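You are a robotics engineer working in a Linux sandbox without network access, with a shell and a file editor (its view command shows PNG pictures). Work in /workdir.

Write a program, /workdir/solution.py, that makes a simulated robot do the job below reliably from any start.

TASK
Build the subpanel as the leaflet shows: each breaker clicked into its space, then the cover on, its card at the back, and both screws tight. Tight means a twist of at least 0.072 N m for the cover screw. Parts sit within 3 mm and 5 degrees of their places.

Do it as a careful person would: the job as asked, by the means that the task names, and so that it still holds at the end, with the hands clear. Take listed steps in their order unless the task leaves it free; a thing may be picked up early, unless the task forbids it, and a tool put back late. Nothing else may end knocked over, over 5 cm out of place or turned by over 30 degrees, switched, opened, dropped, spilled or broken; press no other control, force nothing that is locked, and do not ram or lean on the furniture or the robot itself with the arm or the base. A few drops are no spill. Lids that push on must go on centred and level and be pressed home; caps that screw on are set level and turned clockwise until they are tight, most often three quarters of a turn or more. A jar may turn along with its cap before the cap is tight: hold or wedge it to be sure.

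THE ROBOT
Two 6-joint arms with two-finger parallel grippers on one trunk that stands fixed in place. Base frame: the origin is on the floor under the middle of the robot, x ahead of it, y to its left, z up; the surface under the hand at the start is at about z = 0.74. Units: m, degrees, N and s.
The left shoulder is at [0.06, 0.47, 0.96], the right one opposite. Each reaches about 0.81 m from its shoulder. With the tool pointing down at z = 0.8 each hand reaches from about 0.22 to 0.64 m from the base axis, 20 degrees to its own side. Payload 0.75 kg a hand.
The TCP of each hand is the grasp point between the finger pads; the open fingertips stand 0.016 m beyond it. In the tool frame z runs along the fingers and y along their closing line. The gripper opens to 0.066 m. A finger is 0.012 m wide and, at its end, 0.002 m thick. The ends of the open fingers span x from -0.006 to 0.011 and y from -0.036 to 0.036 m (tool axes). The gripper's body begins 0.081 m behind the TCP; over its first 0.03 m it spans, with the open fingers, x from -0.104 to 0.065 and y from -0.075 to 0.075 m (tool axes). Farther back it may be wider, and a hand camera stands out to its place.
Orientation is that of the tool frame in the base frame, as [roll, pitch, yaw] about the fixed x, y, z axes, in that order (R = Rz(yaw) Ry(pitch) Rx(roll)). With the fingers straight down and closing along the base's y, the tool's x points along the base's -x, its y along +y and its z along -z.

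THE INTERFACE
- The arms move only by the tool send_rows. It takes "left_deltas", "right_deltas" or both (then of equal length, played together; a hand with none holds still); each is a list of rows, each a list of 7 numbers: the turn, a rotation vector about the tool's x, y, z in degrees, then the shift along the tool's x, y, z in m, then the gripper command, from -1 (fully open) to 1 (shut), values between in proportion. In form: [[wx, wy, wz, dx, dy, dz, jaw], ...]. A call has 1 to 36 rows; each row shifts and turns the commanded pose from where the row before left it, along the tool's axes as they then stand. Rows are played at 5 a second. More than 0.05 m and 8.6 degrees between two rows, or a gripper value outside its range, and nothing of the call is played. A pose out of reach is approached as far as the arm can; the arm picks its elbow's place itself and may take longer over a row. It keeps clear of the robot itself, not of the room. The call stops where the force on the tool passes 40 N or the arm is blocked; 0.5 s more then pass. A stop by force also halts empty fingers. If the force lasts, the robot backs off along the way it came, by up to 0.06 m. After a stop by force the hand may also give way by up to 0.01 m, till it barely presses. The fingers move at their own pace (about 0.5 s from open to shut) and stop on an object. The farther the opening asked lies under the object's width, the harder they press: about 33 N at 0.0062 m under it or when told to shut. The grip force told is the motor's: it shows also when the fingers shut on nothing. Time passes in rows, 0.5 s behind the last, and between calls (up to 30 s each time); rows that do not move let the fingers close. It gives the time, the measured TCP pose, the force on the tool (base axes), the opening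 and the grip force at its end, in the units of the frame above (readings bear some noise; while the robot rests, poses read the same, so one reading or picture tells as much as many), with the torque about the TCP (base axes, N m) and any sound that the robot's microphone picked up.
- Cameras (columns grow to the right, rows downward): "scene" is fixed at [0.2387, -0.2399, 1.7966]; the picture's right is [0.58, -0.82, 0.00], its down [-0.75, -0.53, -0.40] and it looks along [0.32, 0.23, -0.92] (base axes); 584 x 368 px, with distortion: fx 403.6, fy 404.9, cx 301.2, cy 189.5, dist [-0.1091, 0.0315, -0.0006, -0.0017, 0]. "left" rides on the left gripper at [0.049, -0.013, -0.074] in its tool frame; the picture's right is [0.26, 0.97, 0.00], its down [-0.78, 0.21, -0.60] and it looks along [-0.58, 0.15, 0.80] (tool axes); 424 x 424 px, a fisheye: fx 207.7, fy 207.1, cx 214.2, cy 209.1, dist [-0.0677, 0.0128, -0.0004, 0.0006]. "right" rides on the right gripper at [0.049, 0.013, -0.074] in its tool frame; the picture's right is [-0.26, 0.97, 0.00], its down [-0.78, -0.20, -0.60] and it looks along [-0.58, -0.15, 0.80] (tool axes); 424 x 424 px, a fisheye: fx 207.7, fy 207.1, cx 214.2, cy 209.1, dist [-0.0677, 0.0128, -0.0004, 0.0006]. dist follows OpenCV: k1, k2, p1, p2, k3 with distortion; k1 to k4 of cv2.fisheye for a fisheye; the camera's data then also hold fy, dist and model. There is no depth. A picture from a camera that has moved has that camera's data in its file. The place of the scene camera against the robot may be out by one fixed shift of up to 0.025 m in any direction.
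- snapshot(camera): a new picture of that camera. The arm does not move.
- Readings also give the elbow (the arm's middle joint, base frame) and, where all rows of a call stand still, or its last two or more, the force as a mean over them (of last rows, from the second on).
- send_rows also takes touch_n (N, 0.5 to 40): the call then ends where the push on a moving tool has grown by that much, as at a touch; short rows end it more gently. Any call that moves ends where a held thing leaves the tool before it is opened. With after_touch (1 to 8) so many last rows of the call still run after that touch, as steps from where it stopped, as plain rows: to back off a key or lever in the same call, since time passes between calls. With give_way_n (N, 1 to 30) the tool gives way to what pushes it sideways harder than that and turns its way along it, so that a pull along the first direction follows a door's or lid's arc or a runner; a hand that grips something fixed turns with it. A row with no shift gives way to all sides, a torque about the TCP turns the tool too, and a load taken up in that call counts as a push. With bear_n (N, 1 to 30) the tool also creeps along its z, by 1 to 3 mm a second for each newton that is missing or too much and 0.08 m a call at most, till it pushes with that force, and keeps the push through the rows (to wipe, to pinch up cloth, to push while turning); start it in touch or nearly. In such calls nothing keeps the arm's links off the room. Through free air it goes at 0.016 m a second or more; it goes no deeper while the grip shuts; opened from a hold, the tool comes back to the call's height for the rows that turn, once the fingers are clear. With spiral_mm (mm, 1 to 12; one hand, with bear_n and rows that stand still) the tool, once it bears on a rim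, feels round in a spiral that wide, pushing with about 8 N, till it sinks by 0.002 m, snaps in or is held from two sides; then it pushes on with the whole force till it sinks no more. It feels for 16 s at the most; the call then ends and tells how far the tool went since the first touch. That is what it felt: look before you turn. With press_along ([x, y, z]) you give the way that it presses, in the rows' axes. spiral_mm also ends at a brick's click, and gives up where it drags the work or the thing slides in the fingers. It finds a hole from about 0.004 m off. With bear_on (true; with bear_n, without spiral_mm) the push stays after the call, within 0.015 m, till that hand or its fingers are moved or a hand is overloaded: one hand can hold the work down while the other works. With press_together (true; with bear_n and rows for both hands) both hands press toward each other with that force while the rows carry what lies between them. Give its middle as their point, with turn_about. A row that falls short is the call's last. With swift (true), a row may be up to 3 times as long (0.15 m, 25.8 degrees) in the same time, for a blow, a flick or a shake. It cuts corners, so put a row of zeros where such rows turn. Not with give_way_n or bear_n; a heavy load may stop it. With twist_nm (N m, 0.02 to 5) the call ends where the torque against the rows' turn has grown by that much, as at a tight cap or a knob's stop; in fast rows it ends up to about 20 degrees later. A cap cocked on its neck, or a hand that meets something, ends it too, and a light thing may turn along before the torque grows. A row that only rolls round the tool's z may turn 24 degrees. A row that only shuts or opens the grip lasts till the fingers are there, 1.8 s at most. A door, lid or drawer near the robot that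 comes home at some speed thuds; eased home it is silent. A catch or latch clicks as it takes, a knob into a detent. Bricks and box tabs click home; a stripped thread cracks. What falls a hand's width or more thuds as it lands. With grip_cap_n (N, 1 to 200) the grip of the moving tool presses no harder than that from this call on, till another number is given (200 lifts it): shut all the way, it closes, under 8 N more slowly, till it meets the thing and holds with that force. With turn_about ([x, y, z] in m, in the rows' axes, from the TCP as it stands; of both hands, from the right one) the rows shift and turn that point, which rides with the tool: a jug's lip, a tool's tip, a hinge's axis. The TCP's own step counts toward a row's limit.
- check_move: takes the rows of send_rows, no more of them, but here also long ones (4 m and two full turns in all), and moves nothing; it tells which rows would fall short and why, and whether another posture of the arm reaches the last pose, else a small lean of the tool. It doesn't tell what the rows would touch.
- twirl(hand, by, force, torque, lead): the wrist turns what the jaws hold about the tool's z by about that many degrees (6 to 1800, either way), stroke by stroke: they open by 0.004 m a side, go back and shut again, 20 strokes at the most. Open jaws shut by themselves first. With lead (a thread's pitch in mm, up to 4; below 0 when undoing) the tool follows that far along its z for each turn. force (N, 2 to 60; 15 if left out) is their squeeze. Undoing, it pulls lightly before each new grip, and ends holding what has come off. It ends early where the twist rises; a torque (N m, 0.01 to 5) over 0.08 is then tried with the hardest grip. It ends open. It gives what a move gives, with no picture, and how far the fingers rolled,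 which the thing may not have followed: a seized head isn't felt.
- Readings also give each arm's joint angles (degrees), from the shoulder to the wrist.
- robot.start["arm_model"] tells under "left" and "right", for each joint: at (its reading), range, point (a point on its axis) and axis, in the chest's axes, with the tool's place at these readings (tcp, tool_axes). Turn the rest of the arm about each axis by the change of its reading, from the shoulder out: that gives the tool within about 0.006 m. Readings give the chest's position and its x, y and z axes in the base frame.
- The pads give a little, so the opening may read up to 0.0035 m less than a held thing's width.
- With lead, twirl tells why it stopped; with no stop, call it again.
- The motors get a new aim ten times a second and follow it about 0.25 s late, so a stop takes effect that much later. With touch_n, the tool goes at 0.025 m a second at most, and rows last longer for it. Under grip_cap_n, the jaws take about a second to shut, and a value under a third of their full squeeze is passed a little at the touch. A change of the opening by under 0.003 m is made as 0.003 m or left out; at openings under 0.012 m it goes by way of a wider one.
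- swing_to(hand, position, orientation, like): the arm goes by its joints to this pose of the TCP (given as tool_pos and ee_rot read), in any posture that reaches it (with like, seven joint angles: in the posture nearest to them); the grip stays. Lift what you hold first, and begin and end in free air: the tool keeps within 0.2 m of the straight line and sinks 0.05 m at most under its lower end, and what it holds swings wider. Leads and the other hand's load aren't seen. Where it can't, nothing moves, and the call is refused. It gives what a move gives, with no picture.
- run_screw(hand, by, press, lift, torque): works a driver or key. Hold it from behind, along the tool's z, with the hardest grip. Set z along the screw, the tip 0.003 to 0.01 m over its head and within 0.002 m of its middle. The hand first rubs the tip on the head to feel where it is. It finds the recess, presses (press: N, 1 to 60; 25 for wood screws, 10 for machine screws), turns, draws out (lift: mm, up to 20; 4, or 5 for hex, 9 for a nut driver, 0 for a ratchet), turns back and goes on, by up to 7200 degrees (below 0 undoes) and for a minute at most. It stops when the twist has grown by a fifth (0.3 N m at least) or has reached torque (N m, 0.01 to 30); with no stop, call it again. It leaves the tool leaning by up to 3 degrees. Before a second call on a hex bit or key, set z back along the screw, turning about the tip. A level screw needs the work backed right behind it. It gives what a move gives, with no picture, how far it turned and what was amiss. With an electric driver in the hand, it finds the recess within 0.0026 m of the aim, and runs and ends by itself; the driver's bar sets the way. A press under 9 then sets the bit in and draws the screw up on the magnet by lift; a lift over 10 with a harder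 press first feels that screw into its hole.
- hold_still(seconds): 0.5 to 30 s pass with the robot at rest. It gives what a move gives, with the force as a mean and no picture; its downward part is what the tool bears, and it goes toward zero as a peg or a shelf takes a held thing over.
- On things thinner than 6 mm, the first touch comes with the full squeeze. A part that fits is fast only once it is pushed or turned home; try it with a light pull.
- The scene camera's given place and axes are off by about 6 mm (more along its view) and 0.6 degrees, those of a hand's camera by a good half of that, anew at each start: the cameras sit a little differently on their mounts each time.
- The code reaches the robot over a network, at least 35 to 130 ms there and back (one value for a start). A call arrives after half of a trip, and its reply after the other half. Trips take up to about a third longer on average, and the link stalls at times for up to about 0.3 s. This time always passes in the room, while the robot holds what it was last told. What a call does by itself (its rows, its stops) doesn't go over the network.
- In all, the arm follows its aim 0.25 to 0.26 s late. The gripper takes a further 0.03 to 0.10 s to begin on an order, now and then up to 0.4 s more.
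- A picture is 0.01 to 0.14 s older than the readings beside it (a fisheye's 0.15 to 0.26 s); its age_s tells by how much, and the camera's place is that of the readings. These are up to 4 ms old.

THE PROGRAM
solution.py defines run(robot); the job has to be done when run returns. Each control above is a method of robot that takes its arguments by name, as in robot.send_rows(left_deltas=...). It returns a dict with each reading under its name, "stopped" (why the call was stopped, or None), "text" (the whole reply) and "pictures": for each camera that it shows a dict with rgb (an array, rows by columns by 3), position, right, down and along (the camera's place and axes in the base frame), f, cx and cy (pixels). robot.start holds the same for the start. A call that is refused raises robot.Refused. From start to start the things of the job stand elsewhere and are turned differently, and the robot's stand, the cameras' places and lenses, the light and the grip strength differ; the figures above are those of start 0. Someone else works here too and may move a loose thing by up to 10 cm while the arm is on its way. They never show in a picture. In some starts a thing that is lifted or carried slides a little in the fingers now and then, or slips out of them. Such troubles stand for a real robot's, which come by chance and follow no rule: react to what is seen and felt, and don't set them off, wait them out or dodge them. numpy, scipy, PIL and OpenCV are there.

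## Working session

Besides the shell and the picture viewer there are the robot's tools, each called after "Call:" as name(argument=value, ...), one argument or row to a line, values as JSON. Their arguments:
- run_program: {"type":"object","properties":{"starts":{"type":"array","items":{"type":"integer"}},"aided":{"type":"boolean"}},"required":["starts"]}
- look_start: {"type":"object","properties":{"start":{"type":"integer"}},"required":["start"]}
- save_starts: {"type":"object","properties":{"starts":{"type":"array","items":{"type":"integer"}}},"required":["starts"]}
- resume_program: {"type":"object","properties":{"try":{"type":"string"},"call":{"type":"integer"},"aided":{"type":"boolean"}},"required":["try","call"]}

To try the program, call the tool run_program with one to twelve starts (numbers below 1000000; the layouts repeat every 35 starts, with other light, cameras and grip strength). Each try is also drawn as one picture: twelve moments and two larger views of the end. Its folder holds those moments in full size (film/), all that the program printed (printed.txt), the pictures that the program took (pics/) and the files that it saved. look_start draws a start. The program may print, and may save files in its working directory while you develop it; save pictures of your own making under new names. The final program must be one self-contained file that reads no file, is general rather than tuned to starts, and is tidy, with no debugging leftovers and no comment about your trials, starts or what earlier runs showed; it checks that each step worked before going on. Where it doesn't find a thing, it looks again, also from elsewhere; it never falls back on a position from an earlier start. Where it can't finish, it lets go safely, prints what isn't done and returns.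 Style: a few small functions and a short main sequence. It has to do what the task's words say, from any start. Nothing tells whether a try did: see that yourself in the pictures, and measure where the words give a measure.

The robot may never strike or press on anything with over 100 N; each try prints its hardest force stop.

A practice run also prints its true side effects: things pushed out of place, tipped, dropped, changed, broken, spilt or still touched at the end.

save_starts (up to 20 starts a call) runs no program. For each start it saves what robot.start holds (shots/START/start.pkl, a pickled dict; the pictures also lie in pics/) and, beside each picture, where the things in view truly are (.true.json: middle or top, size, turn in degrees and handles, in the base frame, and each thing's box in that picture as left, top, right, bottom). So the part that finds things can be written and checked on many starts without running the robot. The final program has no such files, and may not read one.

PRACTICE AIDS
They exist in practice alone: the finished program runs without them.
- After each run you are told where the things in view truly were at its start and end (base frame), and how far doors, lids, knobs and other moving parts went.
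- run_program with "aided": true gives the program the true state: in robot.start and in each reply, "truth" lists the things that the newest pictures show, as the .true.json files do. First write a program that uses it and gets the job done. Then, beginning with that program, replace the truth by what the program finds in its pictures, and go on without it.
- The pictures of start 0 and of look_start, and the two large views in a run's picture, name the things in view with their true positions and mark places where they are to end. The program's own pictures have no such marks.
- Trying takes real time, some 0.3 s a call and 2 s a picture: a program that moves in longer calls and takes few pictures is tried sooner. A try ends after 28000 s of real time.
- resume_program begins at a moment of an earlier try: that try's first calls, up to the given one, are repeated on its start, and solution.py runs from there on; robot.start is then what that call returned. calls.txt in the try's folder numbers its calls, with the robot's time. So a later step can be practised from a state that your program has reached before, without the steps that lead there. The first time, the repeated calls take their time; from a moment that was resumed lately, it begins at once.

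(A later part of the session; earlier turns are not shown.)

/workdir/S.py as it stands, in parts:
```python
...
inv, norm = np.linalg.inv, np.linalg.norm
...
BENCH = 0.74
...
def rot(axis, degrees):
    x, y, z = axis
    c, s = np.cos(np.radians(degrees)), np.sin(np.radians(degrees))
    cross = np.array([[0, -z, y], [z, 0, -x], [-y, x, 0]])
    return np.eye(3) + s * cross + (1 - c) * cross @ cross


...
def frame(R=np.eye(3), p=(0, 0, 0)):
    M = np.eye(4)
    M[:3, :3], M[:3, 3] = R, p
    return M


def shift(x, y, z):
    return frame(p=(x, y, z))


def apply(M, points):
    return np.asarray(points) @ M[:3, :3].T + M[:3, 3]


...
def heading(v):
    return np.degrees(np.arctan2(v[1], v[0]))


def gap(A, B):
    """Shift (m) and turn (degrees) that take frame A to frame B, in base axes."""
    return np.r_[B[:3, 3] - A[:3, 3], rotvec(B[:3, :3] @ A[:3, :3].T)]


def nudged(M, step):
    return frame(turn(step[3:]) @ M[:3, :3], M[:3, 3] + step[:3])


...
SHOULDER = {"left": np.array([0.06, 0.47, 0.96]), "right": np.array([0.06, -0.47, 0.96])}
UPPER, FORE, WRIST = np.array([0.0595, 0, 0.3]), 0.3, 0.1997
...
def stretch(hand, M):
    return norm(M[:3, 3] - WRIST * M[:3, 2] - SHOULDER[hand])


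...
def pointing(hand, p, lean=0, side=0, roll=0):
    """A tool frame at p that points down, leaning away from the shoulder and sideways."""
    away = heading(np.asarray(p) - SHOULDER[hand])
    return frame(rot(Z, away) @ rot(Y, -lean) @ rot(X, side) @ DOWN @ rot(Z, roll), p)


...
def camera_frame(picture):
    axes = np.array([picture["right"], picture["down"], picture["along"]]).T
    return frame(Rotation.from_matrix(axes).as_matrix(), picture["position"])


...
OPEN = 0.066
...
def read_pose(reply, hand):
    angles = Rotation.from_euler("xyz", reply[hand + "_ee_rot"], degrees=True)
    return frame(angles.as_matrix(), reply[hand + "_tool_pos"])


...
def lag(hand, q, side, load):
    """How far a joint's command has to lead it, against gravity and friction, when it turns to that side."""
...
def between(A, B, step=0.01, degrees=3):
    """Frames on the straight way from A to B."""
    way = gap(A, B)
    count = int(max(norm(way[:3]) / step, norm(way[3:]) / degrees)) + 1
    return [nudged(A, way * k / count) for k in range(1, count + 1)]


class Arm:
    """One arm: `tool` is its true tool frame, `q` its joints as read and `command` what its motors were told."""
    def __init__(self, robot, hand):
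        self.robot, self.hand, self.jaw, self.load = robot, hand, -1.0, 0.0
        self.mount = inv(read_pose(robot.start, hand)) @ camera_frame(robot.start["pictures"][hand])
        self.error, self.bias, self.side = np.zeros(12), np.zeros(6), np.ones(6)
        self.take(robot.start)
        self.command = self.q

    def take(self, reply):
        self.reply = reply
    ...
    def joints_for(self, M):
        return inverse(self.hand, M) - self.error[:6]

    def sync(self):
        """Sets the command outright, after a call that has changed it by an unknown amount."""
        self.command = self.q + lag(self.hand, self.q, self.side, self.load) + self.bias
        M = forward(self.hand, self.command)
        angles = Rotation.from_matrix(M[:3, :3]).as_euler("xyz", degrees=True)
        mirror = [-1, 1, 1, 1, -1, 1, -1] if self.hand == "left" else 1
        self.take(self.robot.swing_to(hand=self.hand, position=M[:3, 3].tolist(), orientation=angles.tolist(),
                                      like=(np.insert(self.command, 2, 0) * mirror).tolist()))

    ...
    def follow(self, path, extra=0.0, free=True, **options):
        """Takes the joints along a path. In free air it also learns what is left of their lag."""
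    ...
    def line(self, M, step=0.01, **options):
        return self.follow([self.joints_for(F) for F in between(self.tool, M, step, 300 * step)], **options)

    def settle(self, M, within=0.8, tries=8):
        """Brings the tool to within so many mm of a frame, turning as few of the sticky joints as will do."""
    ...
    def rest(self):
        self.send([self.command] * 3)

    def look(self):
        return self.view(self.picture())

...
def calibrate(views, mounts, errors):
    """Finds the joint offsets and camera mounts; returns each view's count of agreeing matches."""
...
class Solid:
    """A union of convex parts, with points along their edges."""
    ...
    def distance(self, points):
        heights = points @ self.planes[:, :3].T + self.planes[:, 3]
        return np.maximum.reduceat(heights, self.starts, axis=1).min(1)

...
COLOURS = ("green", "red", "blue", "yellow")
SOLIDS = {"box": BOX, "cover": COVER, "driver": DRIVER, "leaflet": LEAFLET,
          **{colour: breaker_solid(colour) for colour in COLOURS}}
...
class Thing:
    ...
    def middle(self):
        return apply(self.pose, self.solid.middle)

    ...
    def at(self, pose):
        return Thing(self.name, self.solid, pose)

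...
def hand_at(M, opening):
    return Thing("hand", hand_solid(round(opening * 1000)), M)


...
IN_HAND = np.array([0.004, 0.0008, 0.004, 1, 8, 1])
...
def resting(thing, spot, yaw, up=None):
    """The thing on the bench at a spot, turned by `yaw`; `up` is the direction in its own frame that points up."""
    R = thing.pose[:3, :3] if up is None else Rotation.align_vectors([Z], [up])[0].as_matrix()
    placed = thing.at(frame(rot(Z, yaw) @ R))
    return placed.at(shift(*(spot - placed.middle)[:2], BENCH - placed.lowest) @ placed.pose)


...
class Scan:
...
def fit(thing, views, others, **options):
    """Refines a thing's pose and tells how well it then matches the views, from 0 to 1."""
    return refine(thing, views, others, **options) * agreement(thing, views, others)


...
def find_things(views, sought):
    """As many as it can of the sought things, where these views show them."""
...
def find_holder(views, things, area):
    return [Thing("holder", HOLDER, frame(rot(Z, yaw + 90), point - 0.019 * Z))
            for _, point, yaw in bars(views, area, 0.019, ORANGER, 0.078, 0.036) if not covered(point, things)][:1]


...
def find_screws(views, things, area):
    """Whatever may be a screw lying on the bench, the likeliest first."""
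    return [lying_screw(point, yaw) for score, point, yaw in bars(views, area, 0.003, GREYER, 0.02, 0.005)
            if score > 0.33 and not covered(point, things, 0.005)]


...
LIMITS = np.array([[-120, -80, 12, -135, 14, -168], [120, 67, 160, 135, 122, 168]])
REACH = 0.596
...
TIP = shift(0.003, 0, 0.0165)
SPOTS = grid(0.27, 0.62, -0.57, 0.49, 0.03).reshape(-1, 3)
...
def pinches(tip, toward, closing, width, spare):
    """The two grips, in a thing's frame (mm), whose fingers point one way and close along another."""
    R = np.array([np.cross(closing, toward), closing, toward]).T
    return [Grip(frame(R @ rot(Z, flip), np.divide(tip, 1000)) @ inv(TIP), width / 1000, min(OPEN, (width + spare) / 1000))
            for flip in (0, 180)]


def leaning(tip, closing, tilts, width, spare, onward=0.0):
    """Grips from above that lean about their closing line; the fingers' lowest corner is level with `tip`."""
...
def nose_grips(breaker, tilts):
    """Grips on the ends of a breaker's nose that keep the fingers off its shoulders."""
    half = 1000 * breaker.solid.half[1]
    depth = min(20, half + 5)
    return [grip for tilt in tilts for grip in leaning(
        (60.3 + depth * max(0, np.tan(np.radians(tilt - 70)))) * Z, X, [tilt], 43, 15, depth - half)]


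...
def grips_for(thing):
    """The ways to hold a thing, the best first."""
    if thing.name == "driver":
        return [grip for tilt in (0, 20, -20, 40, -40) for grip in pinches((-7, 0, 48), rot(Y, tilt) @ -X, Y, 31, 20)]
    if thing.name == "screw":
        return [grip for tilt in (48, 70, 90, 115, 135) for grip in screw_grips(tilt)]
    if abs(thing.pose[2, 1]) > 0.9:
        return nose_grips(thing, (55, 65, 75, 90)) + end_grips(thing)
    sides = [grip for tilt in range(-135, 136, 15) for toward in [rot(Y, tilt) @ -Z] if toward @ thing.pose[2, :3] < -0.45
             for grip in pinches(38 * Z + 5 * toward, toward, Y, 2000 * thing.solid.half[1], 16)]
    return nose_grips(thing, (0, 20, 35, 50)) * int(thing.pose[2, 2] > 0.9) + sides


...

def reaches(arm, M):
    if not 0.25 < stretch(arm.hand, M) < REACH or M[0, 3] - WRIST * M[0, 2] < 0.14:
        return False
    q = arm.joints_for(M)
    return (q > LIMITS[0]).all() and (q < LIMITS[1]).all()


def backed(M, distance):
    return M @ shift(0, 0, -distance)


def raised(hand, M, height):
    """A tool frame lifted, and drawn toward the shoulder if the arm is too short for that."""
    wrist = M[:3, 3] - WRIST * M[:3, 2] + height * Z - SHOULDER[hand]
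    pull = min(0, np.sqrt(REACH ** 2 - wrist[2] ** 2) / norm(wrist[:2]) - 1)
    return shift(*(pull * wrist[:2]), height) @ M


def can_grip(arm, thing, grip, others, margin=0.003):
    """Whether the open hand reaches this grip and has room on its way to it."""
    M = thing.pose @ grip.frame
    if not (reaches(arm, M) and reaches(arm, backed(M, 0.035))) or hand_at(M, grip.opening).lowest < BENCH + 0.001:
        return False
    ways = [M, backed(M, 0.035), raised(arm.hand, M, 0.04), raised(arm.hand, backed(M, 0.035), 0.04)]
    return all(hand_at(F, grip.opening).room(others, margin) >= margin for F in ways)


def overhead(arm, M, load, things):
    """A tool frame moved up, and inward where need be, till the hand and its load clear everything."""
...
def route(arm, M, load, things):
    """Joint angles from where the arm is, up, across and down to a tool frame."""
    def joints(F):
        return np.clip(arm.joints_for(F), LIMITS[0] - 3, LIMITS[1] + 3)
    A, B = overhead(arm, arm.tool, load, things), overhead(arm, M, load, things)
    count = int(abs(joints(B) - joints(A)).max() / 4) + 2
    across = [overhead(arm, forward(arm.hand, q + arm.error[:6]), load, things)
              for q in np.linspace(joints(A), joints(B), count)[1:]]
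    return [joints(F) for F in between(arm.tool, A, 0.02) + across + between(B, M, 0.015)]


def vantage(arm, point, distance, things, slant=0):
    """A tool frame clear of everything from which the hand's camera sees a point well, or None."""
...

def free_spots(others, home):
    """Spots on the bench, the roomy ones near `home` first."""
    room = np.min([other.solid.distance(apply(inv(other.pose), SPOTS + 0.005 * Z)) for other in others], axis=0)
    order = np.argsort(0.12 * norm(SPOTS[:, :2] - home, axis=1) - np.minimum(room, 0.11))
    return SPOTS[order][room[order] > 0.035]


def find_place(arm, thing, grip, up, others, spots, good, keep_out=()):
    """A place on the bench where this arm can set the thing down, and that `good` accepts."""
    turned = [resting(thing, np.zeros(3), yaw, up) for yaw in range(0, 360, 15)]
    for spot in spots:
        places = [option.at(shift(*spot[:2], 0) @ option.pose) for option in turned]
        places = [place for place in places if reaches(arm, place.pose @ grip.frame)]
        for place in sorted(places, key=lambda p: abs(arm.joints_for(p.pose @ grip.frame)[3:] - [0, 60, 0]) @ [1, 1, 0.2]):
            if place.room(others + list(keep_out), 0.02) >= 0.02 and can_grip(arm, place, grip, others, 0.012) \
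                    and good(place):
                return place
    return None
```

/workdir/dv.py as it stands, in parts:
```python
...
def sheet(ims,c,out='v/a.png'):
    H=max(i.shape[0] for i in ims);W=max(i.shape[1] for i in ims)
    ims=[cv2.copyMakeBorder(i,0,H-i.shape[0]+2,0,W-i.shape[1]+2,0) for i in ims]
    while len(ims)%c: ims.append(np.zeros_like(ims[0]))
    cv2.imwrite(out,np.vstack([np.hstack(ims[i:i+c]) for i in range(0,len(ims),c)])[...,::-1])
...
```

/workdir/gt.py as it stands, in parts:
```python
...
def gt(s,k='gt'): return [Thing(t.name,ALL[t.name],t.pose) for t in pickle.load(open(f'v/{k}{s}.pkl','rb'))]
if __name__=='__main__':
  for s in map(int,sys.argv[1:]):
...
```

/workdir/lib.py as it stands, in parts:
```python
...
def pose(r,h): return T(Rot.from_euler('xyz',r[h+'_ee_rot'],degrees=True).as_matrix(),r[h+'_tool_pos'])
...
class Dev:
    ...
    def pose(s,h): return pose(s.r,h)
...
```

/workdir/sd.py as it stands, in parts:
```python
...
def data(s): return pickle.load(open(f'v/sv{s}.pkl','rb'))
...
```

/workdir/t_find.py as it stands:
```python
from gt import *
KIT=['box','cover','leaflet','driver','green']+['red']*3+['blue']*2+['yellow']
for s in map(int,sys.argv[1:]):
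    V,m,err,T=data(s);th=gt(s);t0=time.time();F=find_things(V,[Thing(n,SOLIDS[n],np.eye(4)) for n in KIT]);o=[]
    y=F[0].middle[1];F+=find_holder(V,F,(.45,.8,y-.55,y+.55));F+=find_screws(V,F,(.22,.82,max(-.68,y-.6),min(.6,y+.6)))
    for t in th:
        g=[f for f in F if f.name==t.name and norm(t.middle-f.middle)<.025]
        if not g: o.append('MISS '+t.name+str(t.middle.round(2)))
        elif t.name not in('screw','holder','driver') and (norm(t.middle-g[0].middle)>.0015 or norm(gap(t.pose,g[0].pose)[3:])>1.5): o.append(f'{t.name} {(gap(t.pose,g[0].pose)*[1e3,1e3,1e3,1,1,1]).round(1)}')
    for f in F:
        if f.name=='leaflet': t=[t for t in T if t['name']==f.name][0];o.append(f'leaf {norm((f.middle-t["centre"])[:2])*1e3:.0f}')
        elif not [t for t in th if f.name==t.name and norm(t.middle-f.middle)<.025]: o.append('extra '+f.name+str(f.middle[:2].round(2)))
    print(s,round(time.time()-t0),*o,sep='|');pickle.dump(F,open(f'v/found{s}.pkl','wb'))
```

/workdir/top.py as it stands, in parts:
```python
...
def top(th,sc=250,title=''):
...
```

View /workdir/v/a.png

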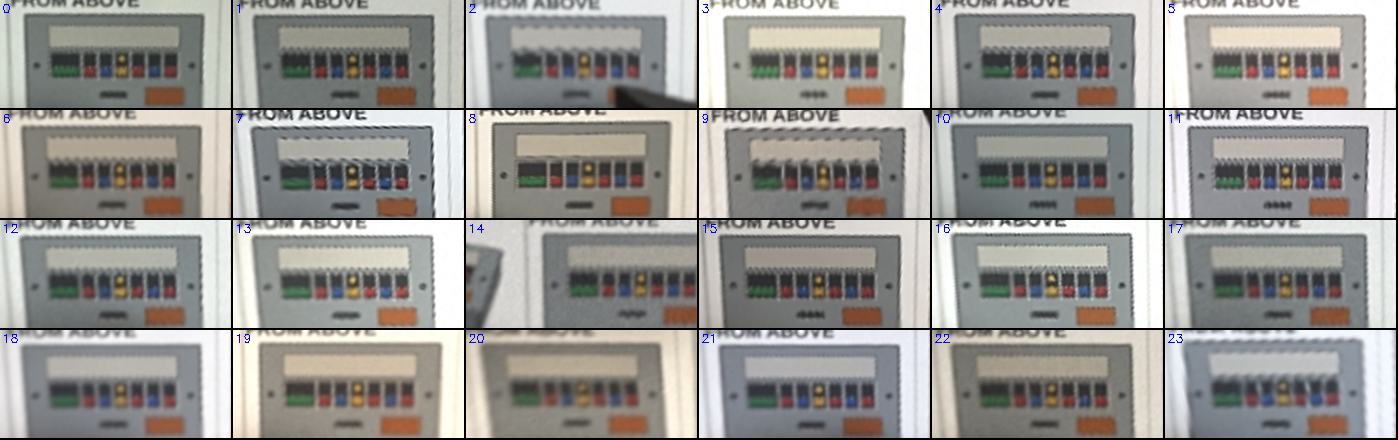

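```bash
cd /workdir
python3 - <<'E'
s=open('src/g_plan.py').read()
s=s.replace('''        return [grip for tilt in (0, 20, -20, 40, -40) for grip in pinches((-7, 0, 48), rot(Y, tilt) @ -X, Y, 31, 20)]''',
'''        return [grip for roll in (0, 20, -20) for tilt in (0, 20, -20, 40, -40) for toward in [rot(Z, roll) @ rot(Y, tilt) @ -X]
                for grip in pinches(48 * Z + 5 * toward, toward, rot(Z, roll) @ Y, 31, 15)]''')
a=s.index('def free_spots(')
s=s[:a]+'''def free_spots(others, home):
    """Spots on the bench, the roomy ones near `home` first."""
    room = np.min([other.solid.distance(apply(inv(other.pose), SPOTS + 0.005 * Z)) for other in others], axis=0)
    order = np.argsort(0.2 * norm(SPOTS[:, :2] - home, axis=1) - np.minimum(room, 0.08))
    return SPOTS[order][room[order] > 0.03]


def strain(arm, M):
    """How far the arm is from an easy posture, and its camera from looking down."""
    return abs(arm.joints_for(M)[3:] - [0, 65, 0]) @ [1, 0.7, 0.15] + 40 * (M @ arm.mount)[2, 2]


def find_place(arm, thing, grip, up, others, spots, good, keep_out):
    """A place on the bench where this arm can set the thing down, and that `good` accepts."""
    turned = [resting(thing, np.zeros(3), yaw, up) for yaw in range(0, 360, 15)]
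    tools = np.array([option.pose @ grip.frame for option in turned])
    if hand_at(tools[0], grip.opening).lowest < BENCH:
        return None
    wrists = tools[:, :3, 3] - WRIST * tools[:, :3, 2] - SHOULDER[arm.hand]
    for spot in spots * [1, 1, 0]:
        places = [turned[k].at(shift(*spot) @ turned[k].pose)
                  for k in np.flatnonzero(norm(wrists + spot, axis=1) < REACH - 0.015)]
        places = [place for place in places if reaches(arm, place.pose @ grip.frame, 12)]
        for place in sorted(places, key=lambda option: strain(arm, option.pose @ grip.frame)):
            if place.room(others + keep_out, 0.02) >= 0.02 and can_grip(arm, place, grip, others, 0.01) and good(place):
                return place
    return None


def zone(things):
    """The convex space that these things take up."""
    corners = np.vstack([apply(thing.pose, thing.solid.corners) for thing in things])
    return Thing("zone", Solid([("zone", 1000 * corners[ConvexHull(corners).vertices])], 12), np.eye(4))
'''
s=s.replace('''def reaches(arm, M):
    if not 0.25 < stretch(arm.hand, M) < REACH or M[0, 3] - WRIST * M[0, 2] < 0.14:
        return False
    q = arm.joints_for(M)
    return (q > LIMITS[0]).all() and (q < LIMITS[1]).all()''','''def reaches(arm, M, spare=0):
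    """Whether the arm reaches a tool frame with so many mm and degrees to spare."""
    if not 0.25 < stretch(arm.hand, M) < REACH - spare / 1000 or M[0, 3] - WRIST * M[0, 2] < 0.14:
        return False
    q = arm.joints_for(M)
    return (q > LIMITS[0] + spare).all() and (q < LIMITS[1] - spare).all()''')
s=s.replace("or hand_at(M, grip.opening).lowest < BENCH + 0.001:","or hand_at(M, grip.opening).lowest < BENCH:")
s=s.replace("count = int(abs(joints(B) - joints(A)).max() / 4) + 2","count = int(abs((joints(B) - joints(A)) / [5, 5, 5, 7, 7, 8]).max()) + 2")
open('src/g_plan.py','w').write(s)
s=open('src/b_arm.py').read()
s=s.replace('''        self.command = self.q

''','''        self.command, self.unsure, self.parked = self.q, True, False

''')
s=s.replace('''        self.command = self.q + lag(self.hand, self.q, self.side, self.load) + self.bias
        M = forward''','''        self.command, self.unsure = self.q + lag(self.hand, self.q, self.side, self.load) + self.bias, False
        M = forward''')
s=s.replace('''                self.command = self.q + lag(self.hand, self.q, self.side, self.load) + self.bias
                return False''','''                self.command = self.q + lag(self.hand, self.q, self.side, self.load) + self.bias
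                self.unsure = True
                return False''')
open('src/b_arm.py','w').write(s)
E
cat > src/h_act.py <<'E'


# ---------------------------------------------------------------- looking, taking and putting

# Hand poses about the shoulder: azimuth toward the middle, radius, height, lean, slant and roll.
SURVEY = ((-8, 0.36, 0.96, -10, 15, 0), (15, 0.32, 0.98, -15, -20, 45), (52, 0.42, 0.97, -10, 0, 85),
          (55, 0.55, 0.93, 15, 20, 115), (36, 0.65, 0.92, 35, 0, 160), (5, 0.65, 0.92, 35, 0, 160),
          (12, 0.50, 0.94, 5, -25, 70), (25, 0.52, 0.92, -5, 0, 0), (52, 0.52, 0.96, -5, -10, -20),
          (35, 0.40, 0.95, 10, 25, -70), (0, 0.50, 0.94, 15, -20, -105), (18, 0.65, 0.92, 35, 0, -160))
WEIGHTS = {"cover": 4.8, "green": 2.0, "screw": 0.0}
SEEN_BEFORE = np.array([0.005, 0.005, 0.0005, 0.2, 0.2, 4])


class Setback(Exception):
    """A step has gone wrong, and the things have to be found again."""


class Workshop:
    """The arms, the things as they were last seen, and the parts that are not yet built in."""

    def __init__(self, robot, kit):
        self.arms = self.right, self.left = Arm(robot, "right"), Arm(robot, "left")
        self.kit = [Thing(name, SOLIDS[name], np.eye(4)) for name in kit]
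        self.things, self.calibrated, self.middle = [], False, None

    def named(self, *names):
        return [thing for thing in self.things if thing.name in names]

    def one(self, name):
        if not self.named(name):
            raise Setback(f"the {name} is not in sight")
        return self.named(name)[0]

    def others(self, thing):
        return [other for other in self.things if other is not thing]


def travel(shop, arm, M, load=()):
    """Takes a hand over everything to a tool frame, with the other arm out of the way."""
    for other in shop.arms:
        if other is not arm and not other.parked:
            park(shop, other)
    things = [thing for thing in shop.things if thing not in [held for held, _ in load]]
    if arm.unsure:
        arm.line(overhead(arm, arm.tool, load, things))
        arm.sync()
    arm.parked = False
    if not arm.follow(route(arm, M, load, things)):
        raise Setback(f"the {arm.hand} arm was stopped on its way")


def park(shop, arm):
    arm.parked = True
    M = pointing(arm.hand, SHOULDER[arm.hand] * [1, 1.1, 0] + [0.26, 0, 1.02])
    if arm.unsure:
        arm.line(overhead(arm, arm.tool, (), shop.things))
        arm.sync()
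    arm.follow(route(arm, M, (), shop.things))


def tour(shop, arm, swing):
    """Pictures of this arm's half of the bench, and with each where the camera sits on the hand as read."""
    side, shots = -np.sign(SHOULDER[arm.hand][1]), []
    arm.grip(OPEN)
    for azimuth, radius, height, lean, slant, roll in SURVEY:
        spot = SHOULDER[arm.hand] * [1, 1, 0] + radius * rot(Z, side * (azimuth + swing))[:, 0] + height * Z
        travel(shop, arm, pointing(arm.hand, spot, lean, side * slant, side * roll))
        arm.rest()
        picture = arm.picture()
        shots.append((picture, inv(read_pose(arm.reply, arm.hand)) @ camera_frame(picture)))
    if not shop.calibrated:
        arm.mount = nudged(arm.mount, np.mean([gap(arm.mount, mount) for _, mount in shots], axis=0))
    return [arm.view(picture) for picture, _ in shots]


def survey(shop):
    """Finds everything on the bench, looking again from elsewhere while a part is missing."""
    views = []
    for swing in (0, -12, 8):
        views += tour(shop, shop.right, swing) + tour(shop, shop.left, swing)
        if not shop.calibrated:
            errors = {arm.hand: arm.error for arm in shop.arms}
            calibrate(views, {arm.hand: arm.mount for arm in shop.arms}, errors)
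            shop.right.error, shop.left.error, shop.calibrated = errors["right"], errors["left"], True
        shop.things = find_things(views, shop.kit)
        if len(shop.named("box", "cover", *COLOURS)) == sum(part.name not in ("driver", "leaflet") for part in shop.kit):
            break
    shop.middle = shop.one("box").middle[1] if shop.middle is None else shop.middle
    shop.things += find_holder(views, shop.things, (0.45, 0.8, shop.middle - 0.55, shop.middle + 0.55))
    shop.things += find_screws(views, shop.things, (0.22, 0.82, shop.middle - 0.6, shop.middle + 0.6))[:3]


def confirm(shop, arm, thing, loose=SEEN_BEFORE, least=0.3):
    """Looks at a thing that should be in view and corrects its pose."""
    view, before = arm.look(), thing.pose
    match = fit(thing, [view], shop.things, loose=loose, reach=(16, 6, 3))
    note(shop, view, thing, "confirm", match, before)
    if match < least:
        thing.pose = before
        raise Setback(f"the {thing.name} is not where it was")


def held_as(shop, arm, thing, grip):
    """The grip as the hand's camera shows it."""
    view = arm.look()
    thing.pose = before = view.tool @ inv(grip.frame)
    match = fit(thing, [view], shop.things, loose=IN_HAND, about=view.tool @ TIP, reach=(20, 8, 3))
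    note(shop, view, thing, "held", match, before)
    if abs(arm.opening - grip.width) > 0.005:
        raise Setback(f"the {thing.name} has slipped out")
    return grip._replace(frame=inv(thing.pose) @ view.tool) if match > 0.25 else grip


def approach(shop, arm, thing, grip):
    """Brings the open fingers round a thing."""
    arm.grip(grip.opening)
    travel(shop, arm, backed(thing.pose @ grip.frame, 0.035))
    confirm(shop, arm, thing)
    M = thing.pose @ grip.frame
    if not (arm.line(backed(M, 0.025)) and arm.line(M, 0.006)):
        raise Setback(f"the hand was stopped at the {thing.name}")
    arm.settle(M, 1.2, 3)


def take(shop, arm, thing, grip):
    approach(shop, arm, thing, grip)
    actual = inv(thing.pose) @ arm.tool
    if abs(arm.grip(0) - grip.width) > 0.005:
        let_go(arm, grip)
        raise Setback(f"the grip on the {thing.name} failed")
    arm.load = WEIGHTS.get(thing.name, 1.0)
    note(shop, None, thing, "taken", arm.opening, arm.tool @ inv(grip.frame))
    return grip


def let_go(arm, grip):
    arm.load = 0.0
    arm.grip(grip.opening)
    arm.line(backed(arm.tool, 0.035), 0.006, free=False)


def lifted(M, height):
    return shift(0, 0, height) @ M


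def put(shop, arm, thing, grip, place):
    travel(shop, arm, lifted(place.pose @ grip.frame, 0.02), [(thing, grip)])
    grip = held_as(shop, arm, thing, grip)
    M = place.pose @ grip.frame
    arm.line(lifted(M, 0.005), 0.005)
    arm.settle(lifted(M, 0.005), 1.5, 2)
    arm.line(lifted(M, -0.0015), 0.002, free=False)
    let_go(arm, grip)
    thing.pose = place.pose
    confirm(shop, arm, thing)
E
cat > src/i_arrange.py <<'E'


# ---------------------------------------------------------------- arranging the bench

STATION = shift(0.30, -0.08, BENCH)
LOOSE = COLOURS + ("driver", "screw")
TOP_GRIP = leaning(60.3 * Z, X, [0], 43, 15)[0]


def move(shop, thing, ups, good, keep_out=(), home=None):
    """Sets a thing down at a place that `good` accepts, if a hand can; tells whether it did."""
    others = shop.others(thing)
    for arm in sorted(shop.arms, key=lambda arm: norm(thing.middle - SHOULDER[arm.hand])):
        spots = free_spots(others + list(keep_out), thing.middle[:2] if home is None else home)
        spots = spots[abs(spots[:, 1] - shop.middle) < 0.56]
        if good is ready:
            spots = spots[norm((spots - SHOULDER["right"])[:, :2], axis=1) < REACH - 0.015]
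        grips = grips_for(thing)
        for pair in zip(grips[::2], grips[1::2]):
            for grip in sorted(pair, key=lambda grip: strain(arm, thing.pose @ grip.frame)):
                for up in ups if can_grip(arm, thing, grip, others) else ():
                    place = find_place(arm, thing, grip, up, others, spots,
                                       lambda place: good(shop, place, others, 0.01), list(keep_out))
                    if place:
                        put(shop, arm, thing, take(shop, arm, thing, grip), place)
                        return True
    return False


def ready(shop, breaker, others, margin=0.003):
    """Whether a breaker stands where the right hand can take it from above."""
    return (breaker.pose[2, 2] > 0.9 and reaches(shop.right, breaker.pose @ TOP_GRIP.frame, 1000 * margin)
            and can_grip(shop.right, breaker, TOP_GRIP, others, margin))


def handy(shop, thing, others, margin):
    """Whether a thing lies so that it is easily taken again, a breaker by the grip that stands it up."""
    arm = min(shop.arms, key=lambda arm: norm(thing.middle - SHOULDER[arm.hand]))
    grips = nose_grips(thing, [55]) if thing.name in COLOURS else grips_for(thing)[:2]
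    return any(reaches(arm, thing.pose @ grip.frame, 20) and can_grip(arm, thing, grip, others, margin) for grip in grips)


def put_aside(shop, thing, keep_out):
    if thing.name == "driver":
        return move(shop, thing, [None], lambda *_: True, keep_out, (0.25, shop.middle - 0.6))
    if thing.name == "screw":
        return move(shop, thing, [None], handy, keep_out, (0.42, -0.5))
    return move(shop, thing, [Z], ready, keep_out) or move(shop, thing, [None, Z, -Y, Y], handy, keep_out)


def make_room(shop, thing, keep_out=()):
    """Takes the nearest neighbour that can be moved away from a thing."""
    around = zone([thing.at(shift(x, y, 0) @ thing.pose) for x, y in itertools.product((-0.08, 0.08), repeat=2)])
    near = [other for other in shop.named(*LOOSE) if other is not thing and other.room([around]) < 0.01]
    return any(put_aside(shop, other, [around, *keep_out]) for other in sorted(near, key=lambda other: other.room([thing], 0.2)))


def clear_away(shop, keep_out):
    """Moves all loose things out of some spaces."""
    for _ in range(12):
        blocking = [thing for thing in shop.named(*LOOSE) if thing.room(keep_out) < 0.012]
        if not blocking:
            return
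        if not (any(put_aside(shop, thing, keep_out) for thing in blocking)
                or any(make_room(shop, thing, keep_out) for thing in blocking)):
            break
    raise Setback("there is no room on the bench")


def stand_ready(shop, colour):
    """A breaker of this colour that stands ready for the right hand."""
    for _ in range(6):
        breakers = sorted(shop.named(colour), key=lambda thing: norm(thing.middle - SHOULDER["right"]))
        for breaker in breakers:
            if ready(shop, breaker, shop.others(breaker)):
                return breaker
        if not (any(move(shop, breaker, [Z], ready) for breaker in breakers)
                or any(move(shop, breaker, [None, Z, -Y, Y], handy) for breaker in breakers)
                or any(make_room(shop, breaker) for breaker in breakers)):
            break
    raise Setback(f"no {colour} breaker can be taken")


def station_box(shop):
    """Draws the box by its front wall to where both arms can work on it."""
    for _ in range(3):
        box = shop.one("box")
        away = gap(box.pose, STATION)
        if norm(away[:2]) < 0.018 and abs(away[5]) < 6:
            return
        way = between(box.pose, STATION, 0.012, 1)
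        options = [(arm, grip) for grip in leaning((-78.5, 0, 52), X, (25, 35, 45), 2.5, 26) for arm in shop.arms
                   if all(reaches(arm, F @ grip.frame, 4) for F in [box.pose] + way)
                   and reaches(arm, backed(box.pose @ grip.frame, 0.035))]
        if not options:
            break
        arm, grip = min(options, key=lambda option: sum(strain(option[0], F @ option[1].frame) for F in (box.pose, STATION)))
        hands = [hand_at(backed(F @ grip.frame, back), grip.opening) for F in (box.pose, STATION) for back in (0, 0.035)]
        clear_away(shop, [zone([box, box.at(STATION)]), zone(hands)])
        drag(shop, arm, box, grip, STATION)
    raise Setback("the box cannot be drawn near")


def drag(shop, arm, thing, grip, goal):
    """Slides a thing over the bench."""
    approach(shop, arm, thing, grip)
    held = arm.grip(0) > 0.0008 and abs(arm.opening - grip.width) < 0.005
    M = goal @ grip.frame
    note(shop, None, thing, "dragging", arm.opening, arm.tool @ inv(grip.frame))
    if held and arm.line(M, 0.012, free=False):
        arm.follow([arm.joints_for(nudged(M, gap(arm.tool, M) * [0.8, 0.8, 0, 0, 0, 0.8]))], free=False)
    thing.pose = arm.tool @ inv(grip.frame)
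    thing.pose = frame(rot(Z, heading(thing.pose[:3, 0])), [*thing.pose[:2, 3], BENCH])
    arm.line(arm.tool, free=False)
    let_go(arm, grip)
    travel(shop, arm, vantage(arm, thing.middle, 0.2, shop.things))
    confirm(shop, arm, thing)
E
cat > src/j_breakers.py <<'E'


# ---------------------------------------------------------------- the breakers

ORDER = (("green", 1.5), ("red", 3), ("blue", 4), ("yellow", 5), ("red", 6), ("blue", 7), ("red", 8))


def build_in(shop, part, place):
    """Makes a part a piece of the box."""
    box = shop.one("box")
    pieces = [(paint, apply(place, np.divide(corners, 1000)) * 1000) for paint, corners in part.solid.parts]
    box.solid = Solid(box.solid.parts + pieces, 4)
    shop.things.remove(part)
    shop.kit.remove(next(other for other in shop.kit if other.name == part.name))
    next(other for other in shop.kit if other.name == "box").solid = box.solid


def insert_breaker(shop, colour, space):
    station_box(shop)
    arm, box, breaker = shop.right, shop.one("box"), stand_ready(shop, colour)
    seat = shift(0, 0.0254 * (4.5 - space), 0.012)
    grip = take(shop, arm, breaker, TOP_GRIP)
    arm.line(raised(arm.hand, arm.tool, 0.03))
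    grip = held_as(shop, arm, breaker, grip)
    travel(shop, arm, box.pose @ lifted(seat, 0.095) @ grip.frame, [(breaker, grip)])
    breaker.pose = arm.tool @ inv(grip.frame)
    confirm(shop, arm, box)
    for height, aside in ((0.08, 0.002), (0.03, 0.001), (0.016, 0.0003)):
        M = box.pose @ shift(0, -aside, height) @ seat @ grip.frame
        arm.line(M, 0.006)
        arm.settle(M, 0.6, 4)
        note(shop, None, breaker, f"down {height}", arm.force[2], M @ inv(grip.frame), arm.tool @ inv(grip.frame))
    breaker.pose = arm.tool @ inv(grip.frame)
    confirm(shop, arm, box)
    for depth in np.arange(0.006, -0.025, -0.003):
        M = box.pose @ lifted(seat, depth) @ grip.frame
        pushed = arm.line(M, 0.002, free=False)
        note(shop, None, breaker, f"push {depth:.3f} {sounds(arm)}", arm.force[2], box.pose @ seat, arm.tool @ inv(grip.frame))
        if "snap" in arm.reply["text"] or not pushed:
            break
    arm.line(arm.tool, free=False)
    let_go(arm, grip)
    breaker.pose = box.pose @ seat
    confirm(shop, arm, breaker, np.array([0.002, 0.002, 0.002, 2, 2, 2]))
    build_in(shop, breaker, seat)
E
cat > src/z_dev.py <<'E'


# ---- development only
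def sounds(arm): return [l for l in arm.reply["text"].split("\n") if "heard" in l] or ""
def note(*a): pass
E
python3 build.py
cat > t_plan.py <<'E'
"""planner dry run on found layouts"""
import S,sys,time,pickle
from gt import *
from top import top
class FA(Arm):
    def __init__(s,h,m,e): s.hand,s.mount,s.error=h,m,e
def dry(s):
    V,m,err,T=data(s);shop=Workshop.__new__(Workshop);shop.arms=shop.right,shop.left=[FA(h,m[h],err[h]) for h in('right','left')]
    shop.things=gt(s,'found');shop.middle=shop.one('box').middle[1];out=[];ims=[top(shop.things,200,str(s))]
    def take(shop,arm,t,g): return g
    def put(shop,arm,t,g,p):
        out.append(f"{arm.hand[0].upper()}:{t.name[:3]}{'/' if p.pose[2,2]>.9 else '_'}{round(g.width*1e3)}@{np.degrees(np.arccos(np.clip(-g.frame[2,2],-1,1))):.0f}");t.pose=p.pose
    def drag(shop,arm,t,g,goal): out.append(f"{arm.hand[0].upper()}:DRAG@{np.degrees(np.arccos(-g.frame[2,2])):.0f}");t.pose=goal
    S.take,S.put,S.drag=take,put,drag;t0=time.time()
    try:
        station_box(shop);ims.append(top(shop.things,200))
        for c,sp in ORDER: b=stand_ready(shop,c);shop.things.remove(b);out.append('+')
    except Setback as e: out.append('FAIL '+str(e))
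    print(s,f'{time.time()-t0:.0f}s',*out,flush=True);return ims
if __name__=='__main__':
    ims=[]
    for s in map(int,sys.argv[2:]): ims+=dry(s)
    sheet(ims,6,sys.argv[1])
E
export OMP_NUM_THREADS=1; python3 t_plan.py v/b.png $(seq 0 11) > /tmp/a 2>&1 & python3 t_plan.py v/a.png $(seq 12 23); wait; cat /tmp/a
```

```text
12 0s R:blu/43@55 R:yel/43@90 R:dri_31@90 R:DRAG@25 R:gre_58@90 R:gre/43@55 + R:red/43@65 + + + R:red/43@55 + L:blu/43@35 + L:red/43@35 +
13 1s R:blu/43@55 R:red/43@35 R:dri_31@90 R:DRAG@25 R:gre_58@90 R:gre/43@55 + + + L:yel/43@55 + R:red/43@75 + L:blu_43@55 L:blu_43@55 L:blu_43@55 L:blu_43@55 L:blu_43@55 L:blu_43@55 FAIL no blue breaker can be taken
14 0s R:blu/43@55 R:yel/43@35 R:dri_31@90 R:DRAG@25 R:gre/43@55 + R:red/43@55 + + + R:red/43@55 + L:blu/43@55 + L:red_58@90 L:red/43@55 +
15 0s R:red/43@90 R:blu/43@0 R:dri_31@90 R:DRAG@25 R:gre_58@90 R:gre/43@55 + + + L:yel_43@65 L:yel/43@55 + + L:blu_43@75 L:blu/43@55 + R:red/43@55 +
16 0s R:red_43@90 R:blu/43@0 L:dri_31@90 L:DRAG@25 R:gre/43@55 + R:red/43@55 + + L:yel_43@90 L:yel/43@55 + R:red/43@75 + L:blu/43@55 + L:red/43@35 +
17 0s L:red_43@55 R:blu/43@55 R:dri_31@90 R:DRAG@25 R:gre_58@90 R:gre/43@55 + R:red/43@55 + + L:yel_43@90 L:yel/43@55 + R:red/43@55 + L:blu/43@55 + L:red_43@90 L:red/43@55 +
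18 0s R:red/43@55 L:red_43@55 R:blu_58@90 FAIL there is no room on the bench
19 1s R:yel/43@65 R:red_43@90 R:dri_31@90 R:DRAG@25 R:gre_58@90 R:gre/43@55 + + R:blu/43@55 + + R:red/43@55 + L:blu_43@55 L:blu/43@55 + R:red/43@55 +
20 0s R:blu/43@55 R:dri_31@110 L:DRAG@25 R:red/43@90 FAIL no green breaker can be taken
21 0s R:dri_31@90 L:DRAG@35 R:gre/43@55 + R:red/43@55 + R:blu/43@65 + L:yel/43@55 + R:red/43@55 + L:blu_43@90 L:blu/43@55 + L:red_43@90 L:red/43@55 +
22 0s R:red/43@55 R:blu/43@55 R:red/43@75 FAIL there is no room on the bench
23 0s R:blu/43@55 L:dri_31@90 R:DRAG@25 R:gre/43@90 + + + L:yel/43@35 + R:red/43@55 + L:blu_43@75 L:blu/43@55 + L:red_43@75 L:red/43@55 +
0 0s R:dri_31@90 R:DRAG@25 R:gre_58@90 R:gre/43@55 + + R:blu/43@55 + L:yel/43@55 + R:red/43@75 + L:blu/43@55 + L:red/43@55 +
1 1s R:blu/43@65 L:dri_31@90 L:DRAG@25 R:gre_58@90 R:gre/43@55 + + + L:yel/43@55 + R:red/43@55 + L:blu_43@90 L:blu/43@55 + L:red/43@35 +
2 0s L:red_43@90 R:dri_31@90 R:DRAG@25 R:gre/43@55 + + + L:yel/43@55 + R:red/43@55 + L:blu/43@55 + L:red_43@90 L:red/43@55 +
3 0s L:red_43@65 R:blu/43@55 R:dri_31@90 R:scr_9@70 R:red/43@55 FAIL there is no room on the bench
4 0s R:blu/43@55 R:red/43@55 R:dri_31@90 R:DRAG@25 R:gre/43@55 + + + L:yel/43@55 + R:red/43@55 + L:blu/43@55 + R:red/43@65 +
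5 0s R:blu_58@90 L:red_43@55 R:red/43@55 R:dri_31@90 R:DRAG@25 R:gre/43@55 + + R:blu/43@55 + L:yel/43@55 + R:red/43@65 + L:blu/43@55 + L:red/43@55 +
6 0s R:blu/43@55 L:red_43@65 R:red/43@55 R:dri_31@90 R:DRAG@25 R:gre/43@55 + + + L:yel/43@55 + R:red/43@55 + L:blu_43@90 L:blu/43@55 + L:red_43@75 L:red/43@55 +
7 0s R:blu/43@65 R:red/43@55 R:dri_31@110 R:DRAG@25 R:gre_58@90 R:gre/43@55 + + + L:red_43@90 FAIL no yellow breaker can be taken
8 0s R:red_43@75 R:blu/43@55 FAIL there is no room on the bench
9 1s R:blu/43@55 R:dri_31@90 R:DRAG@25 R:gre_58@90 R:gre/43@55 + R:red/43@90 + + L:yel/43@35 + R:red_43@90 R:red/43@55 + L:blu/43@55 + L:red_43@90 L:red/43@55 +
10 1s R:dri_31@90 L:yel_43@55 L:red_58@90 R:DRAG@25 R:gre_58@90 R:gre/43@55 + R:red/43@55 + R:blu/43@55 + L:yel/43@55 + R:red_43@90 R:red/43@55 + L:blu/43@55 + L:red_43@55 L:red/43@55 +
11 0s R:blu/43@90 L:red_43@55 R:red/43@55 FAIL there is no room on the bench
```

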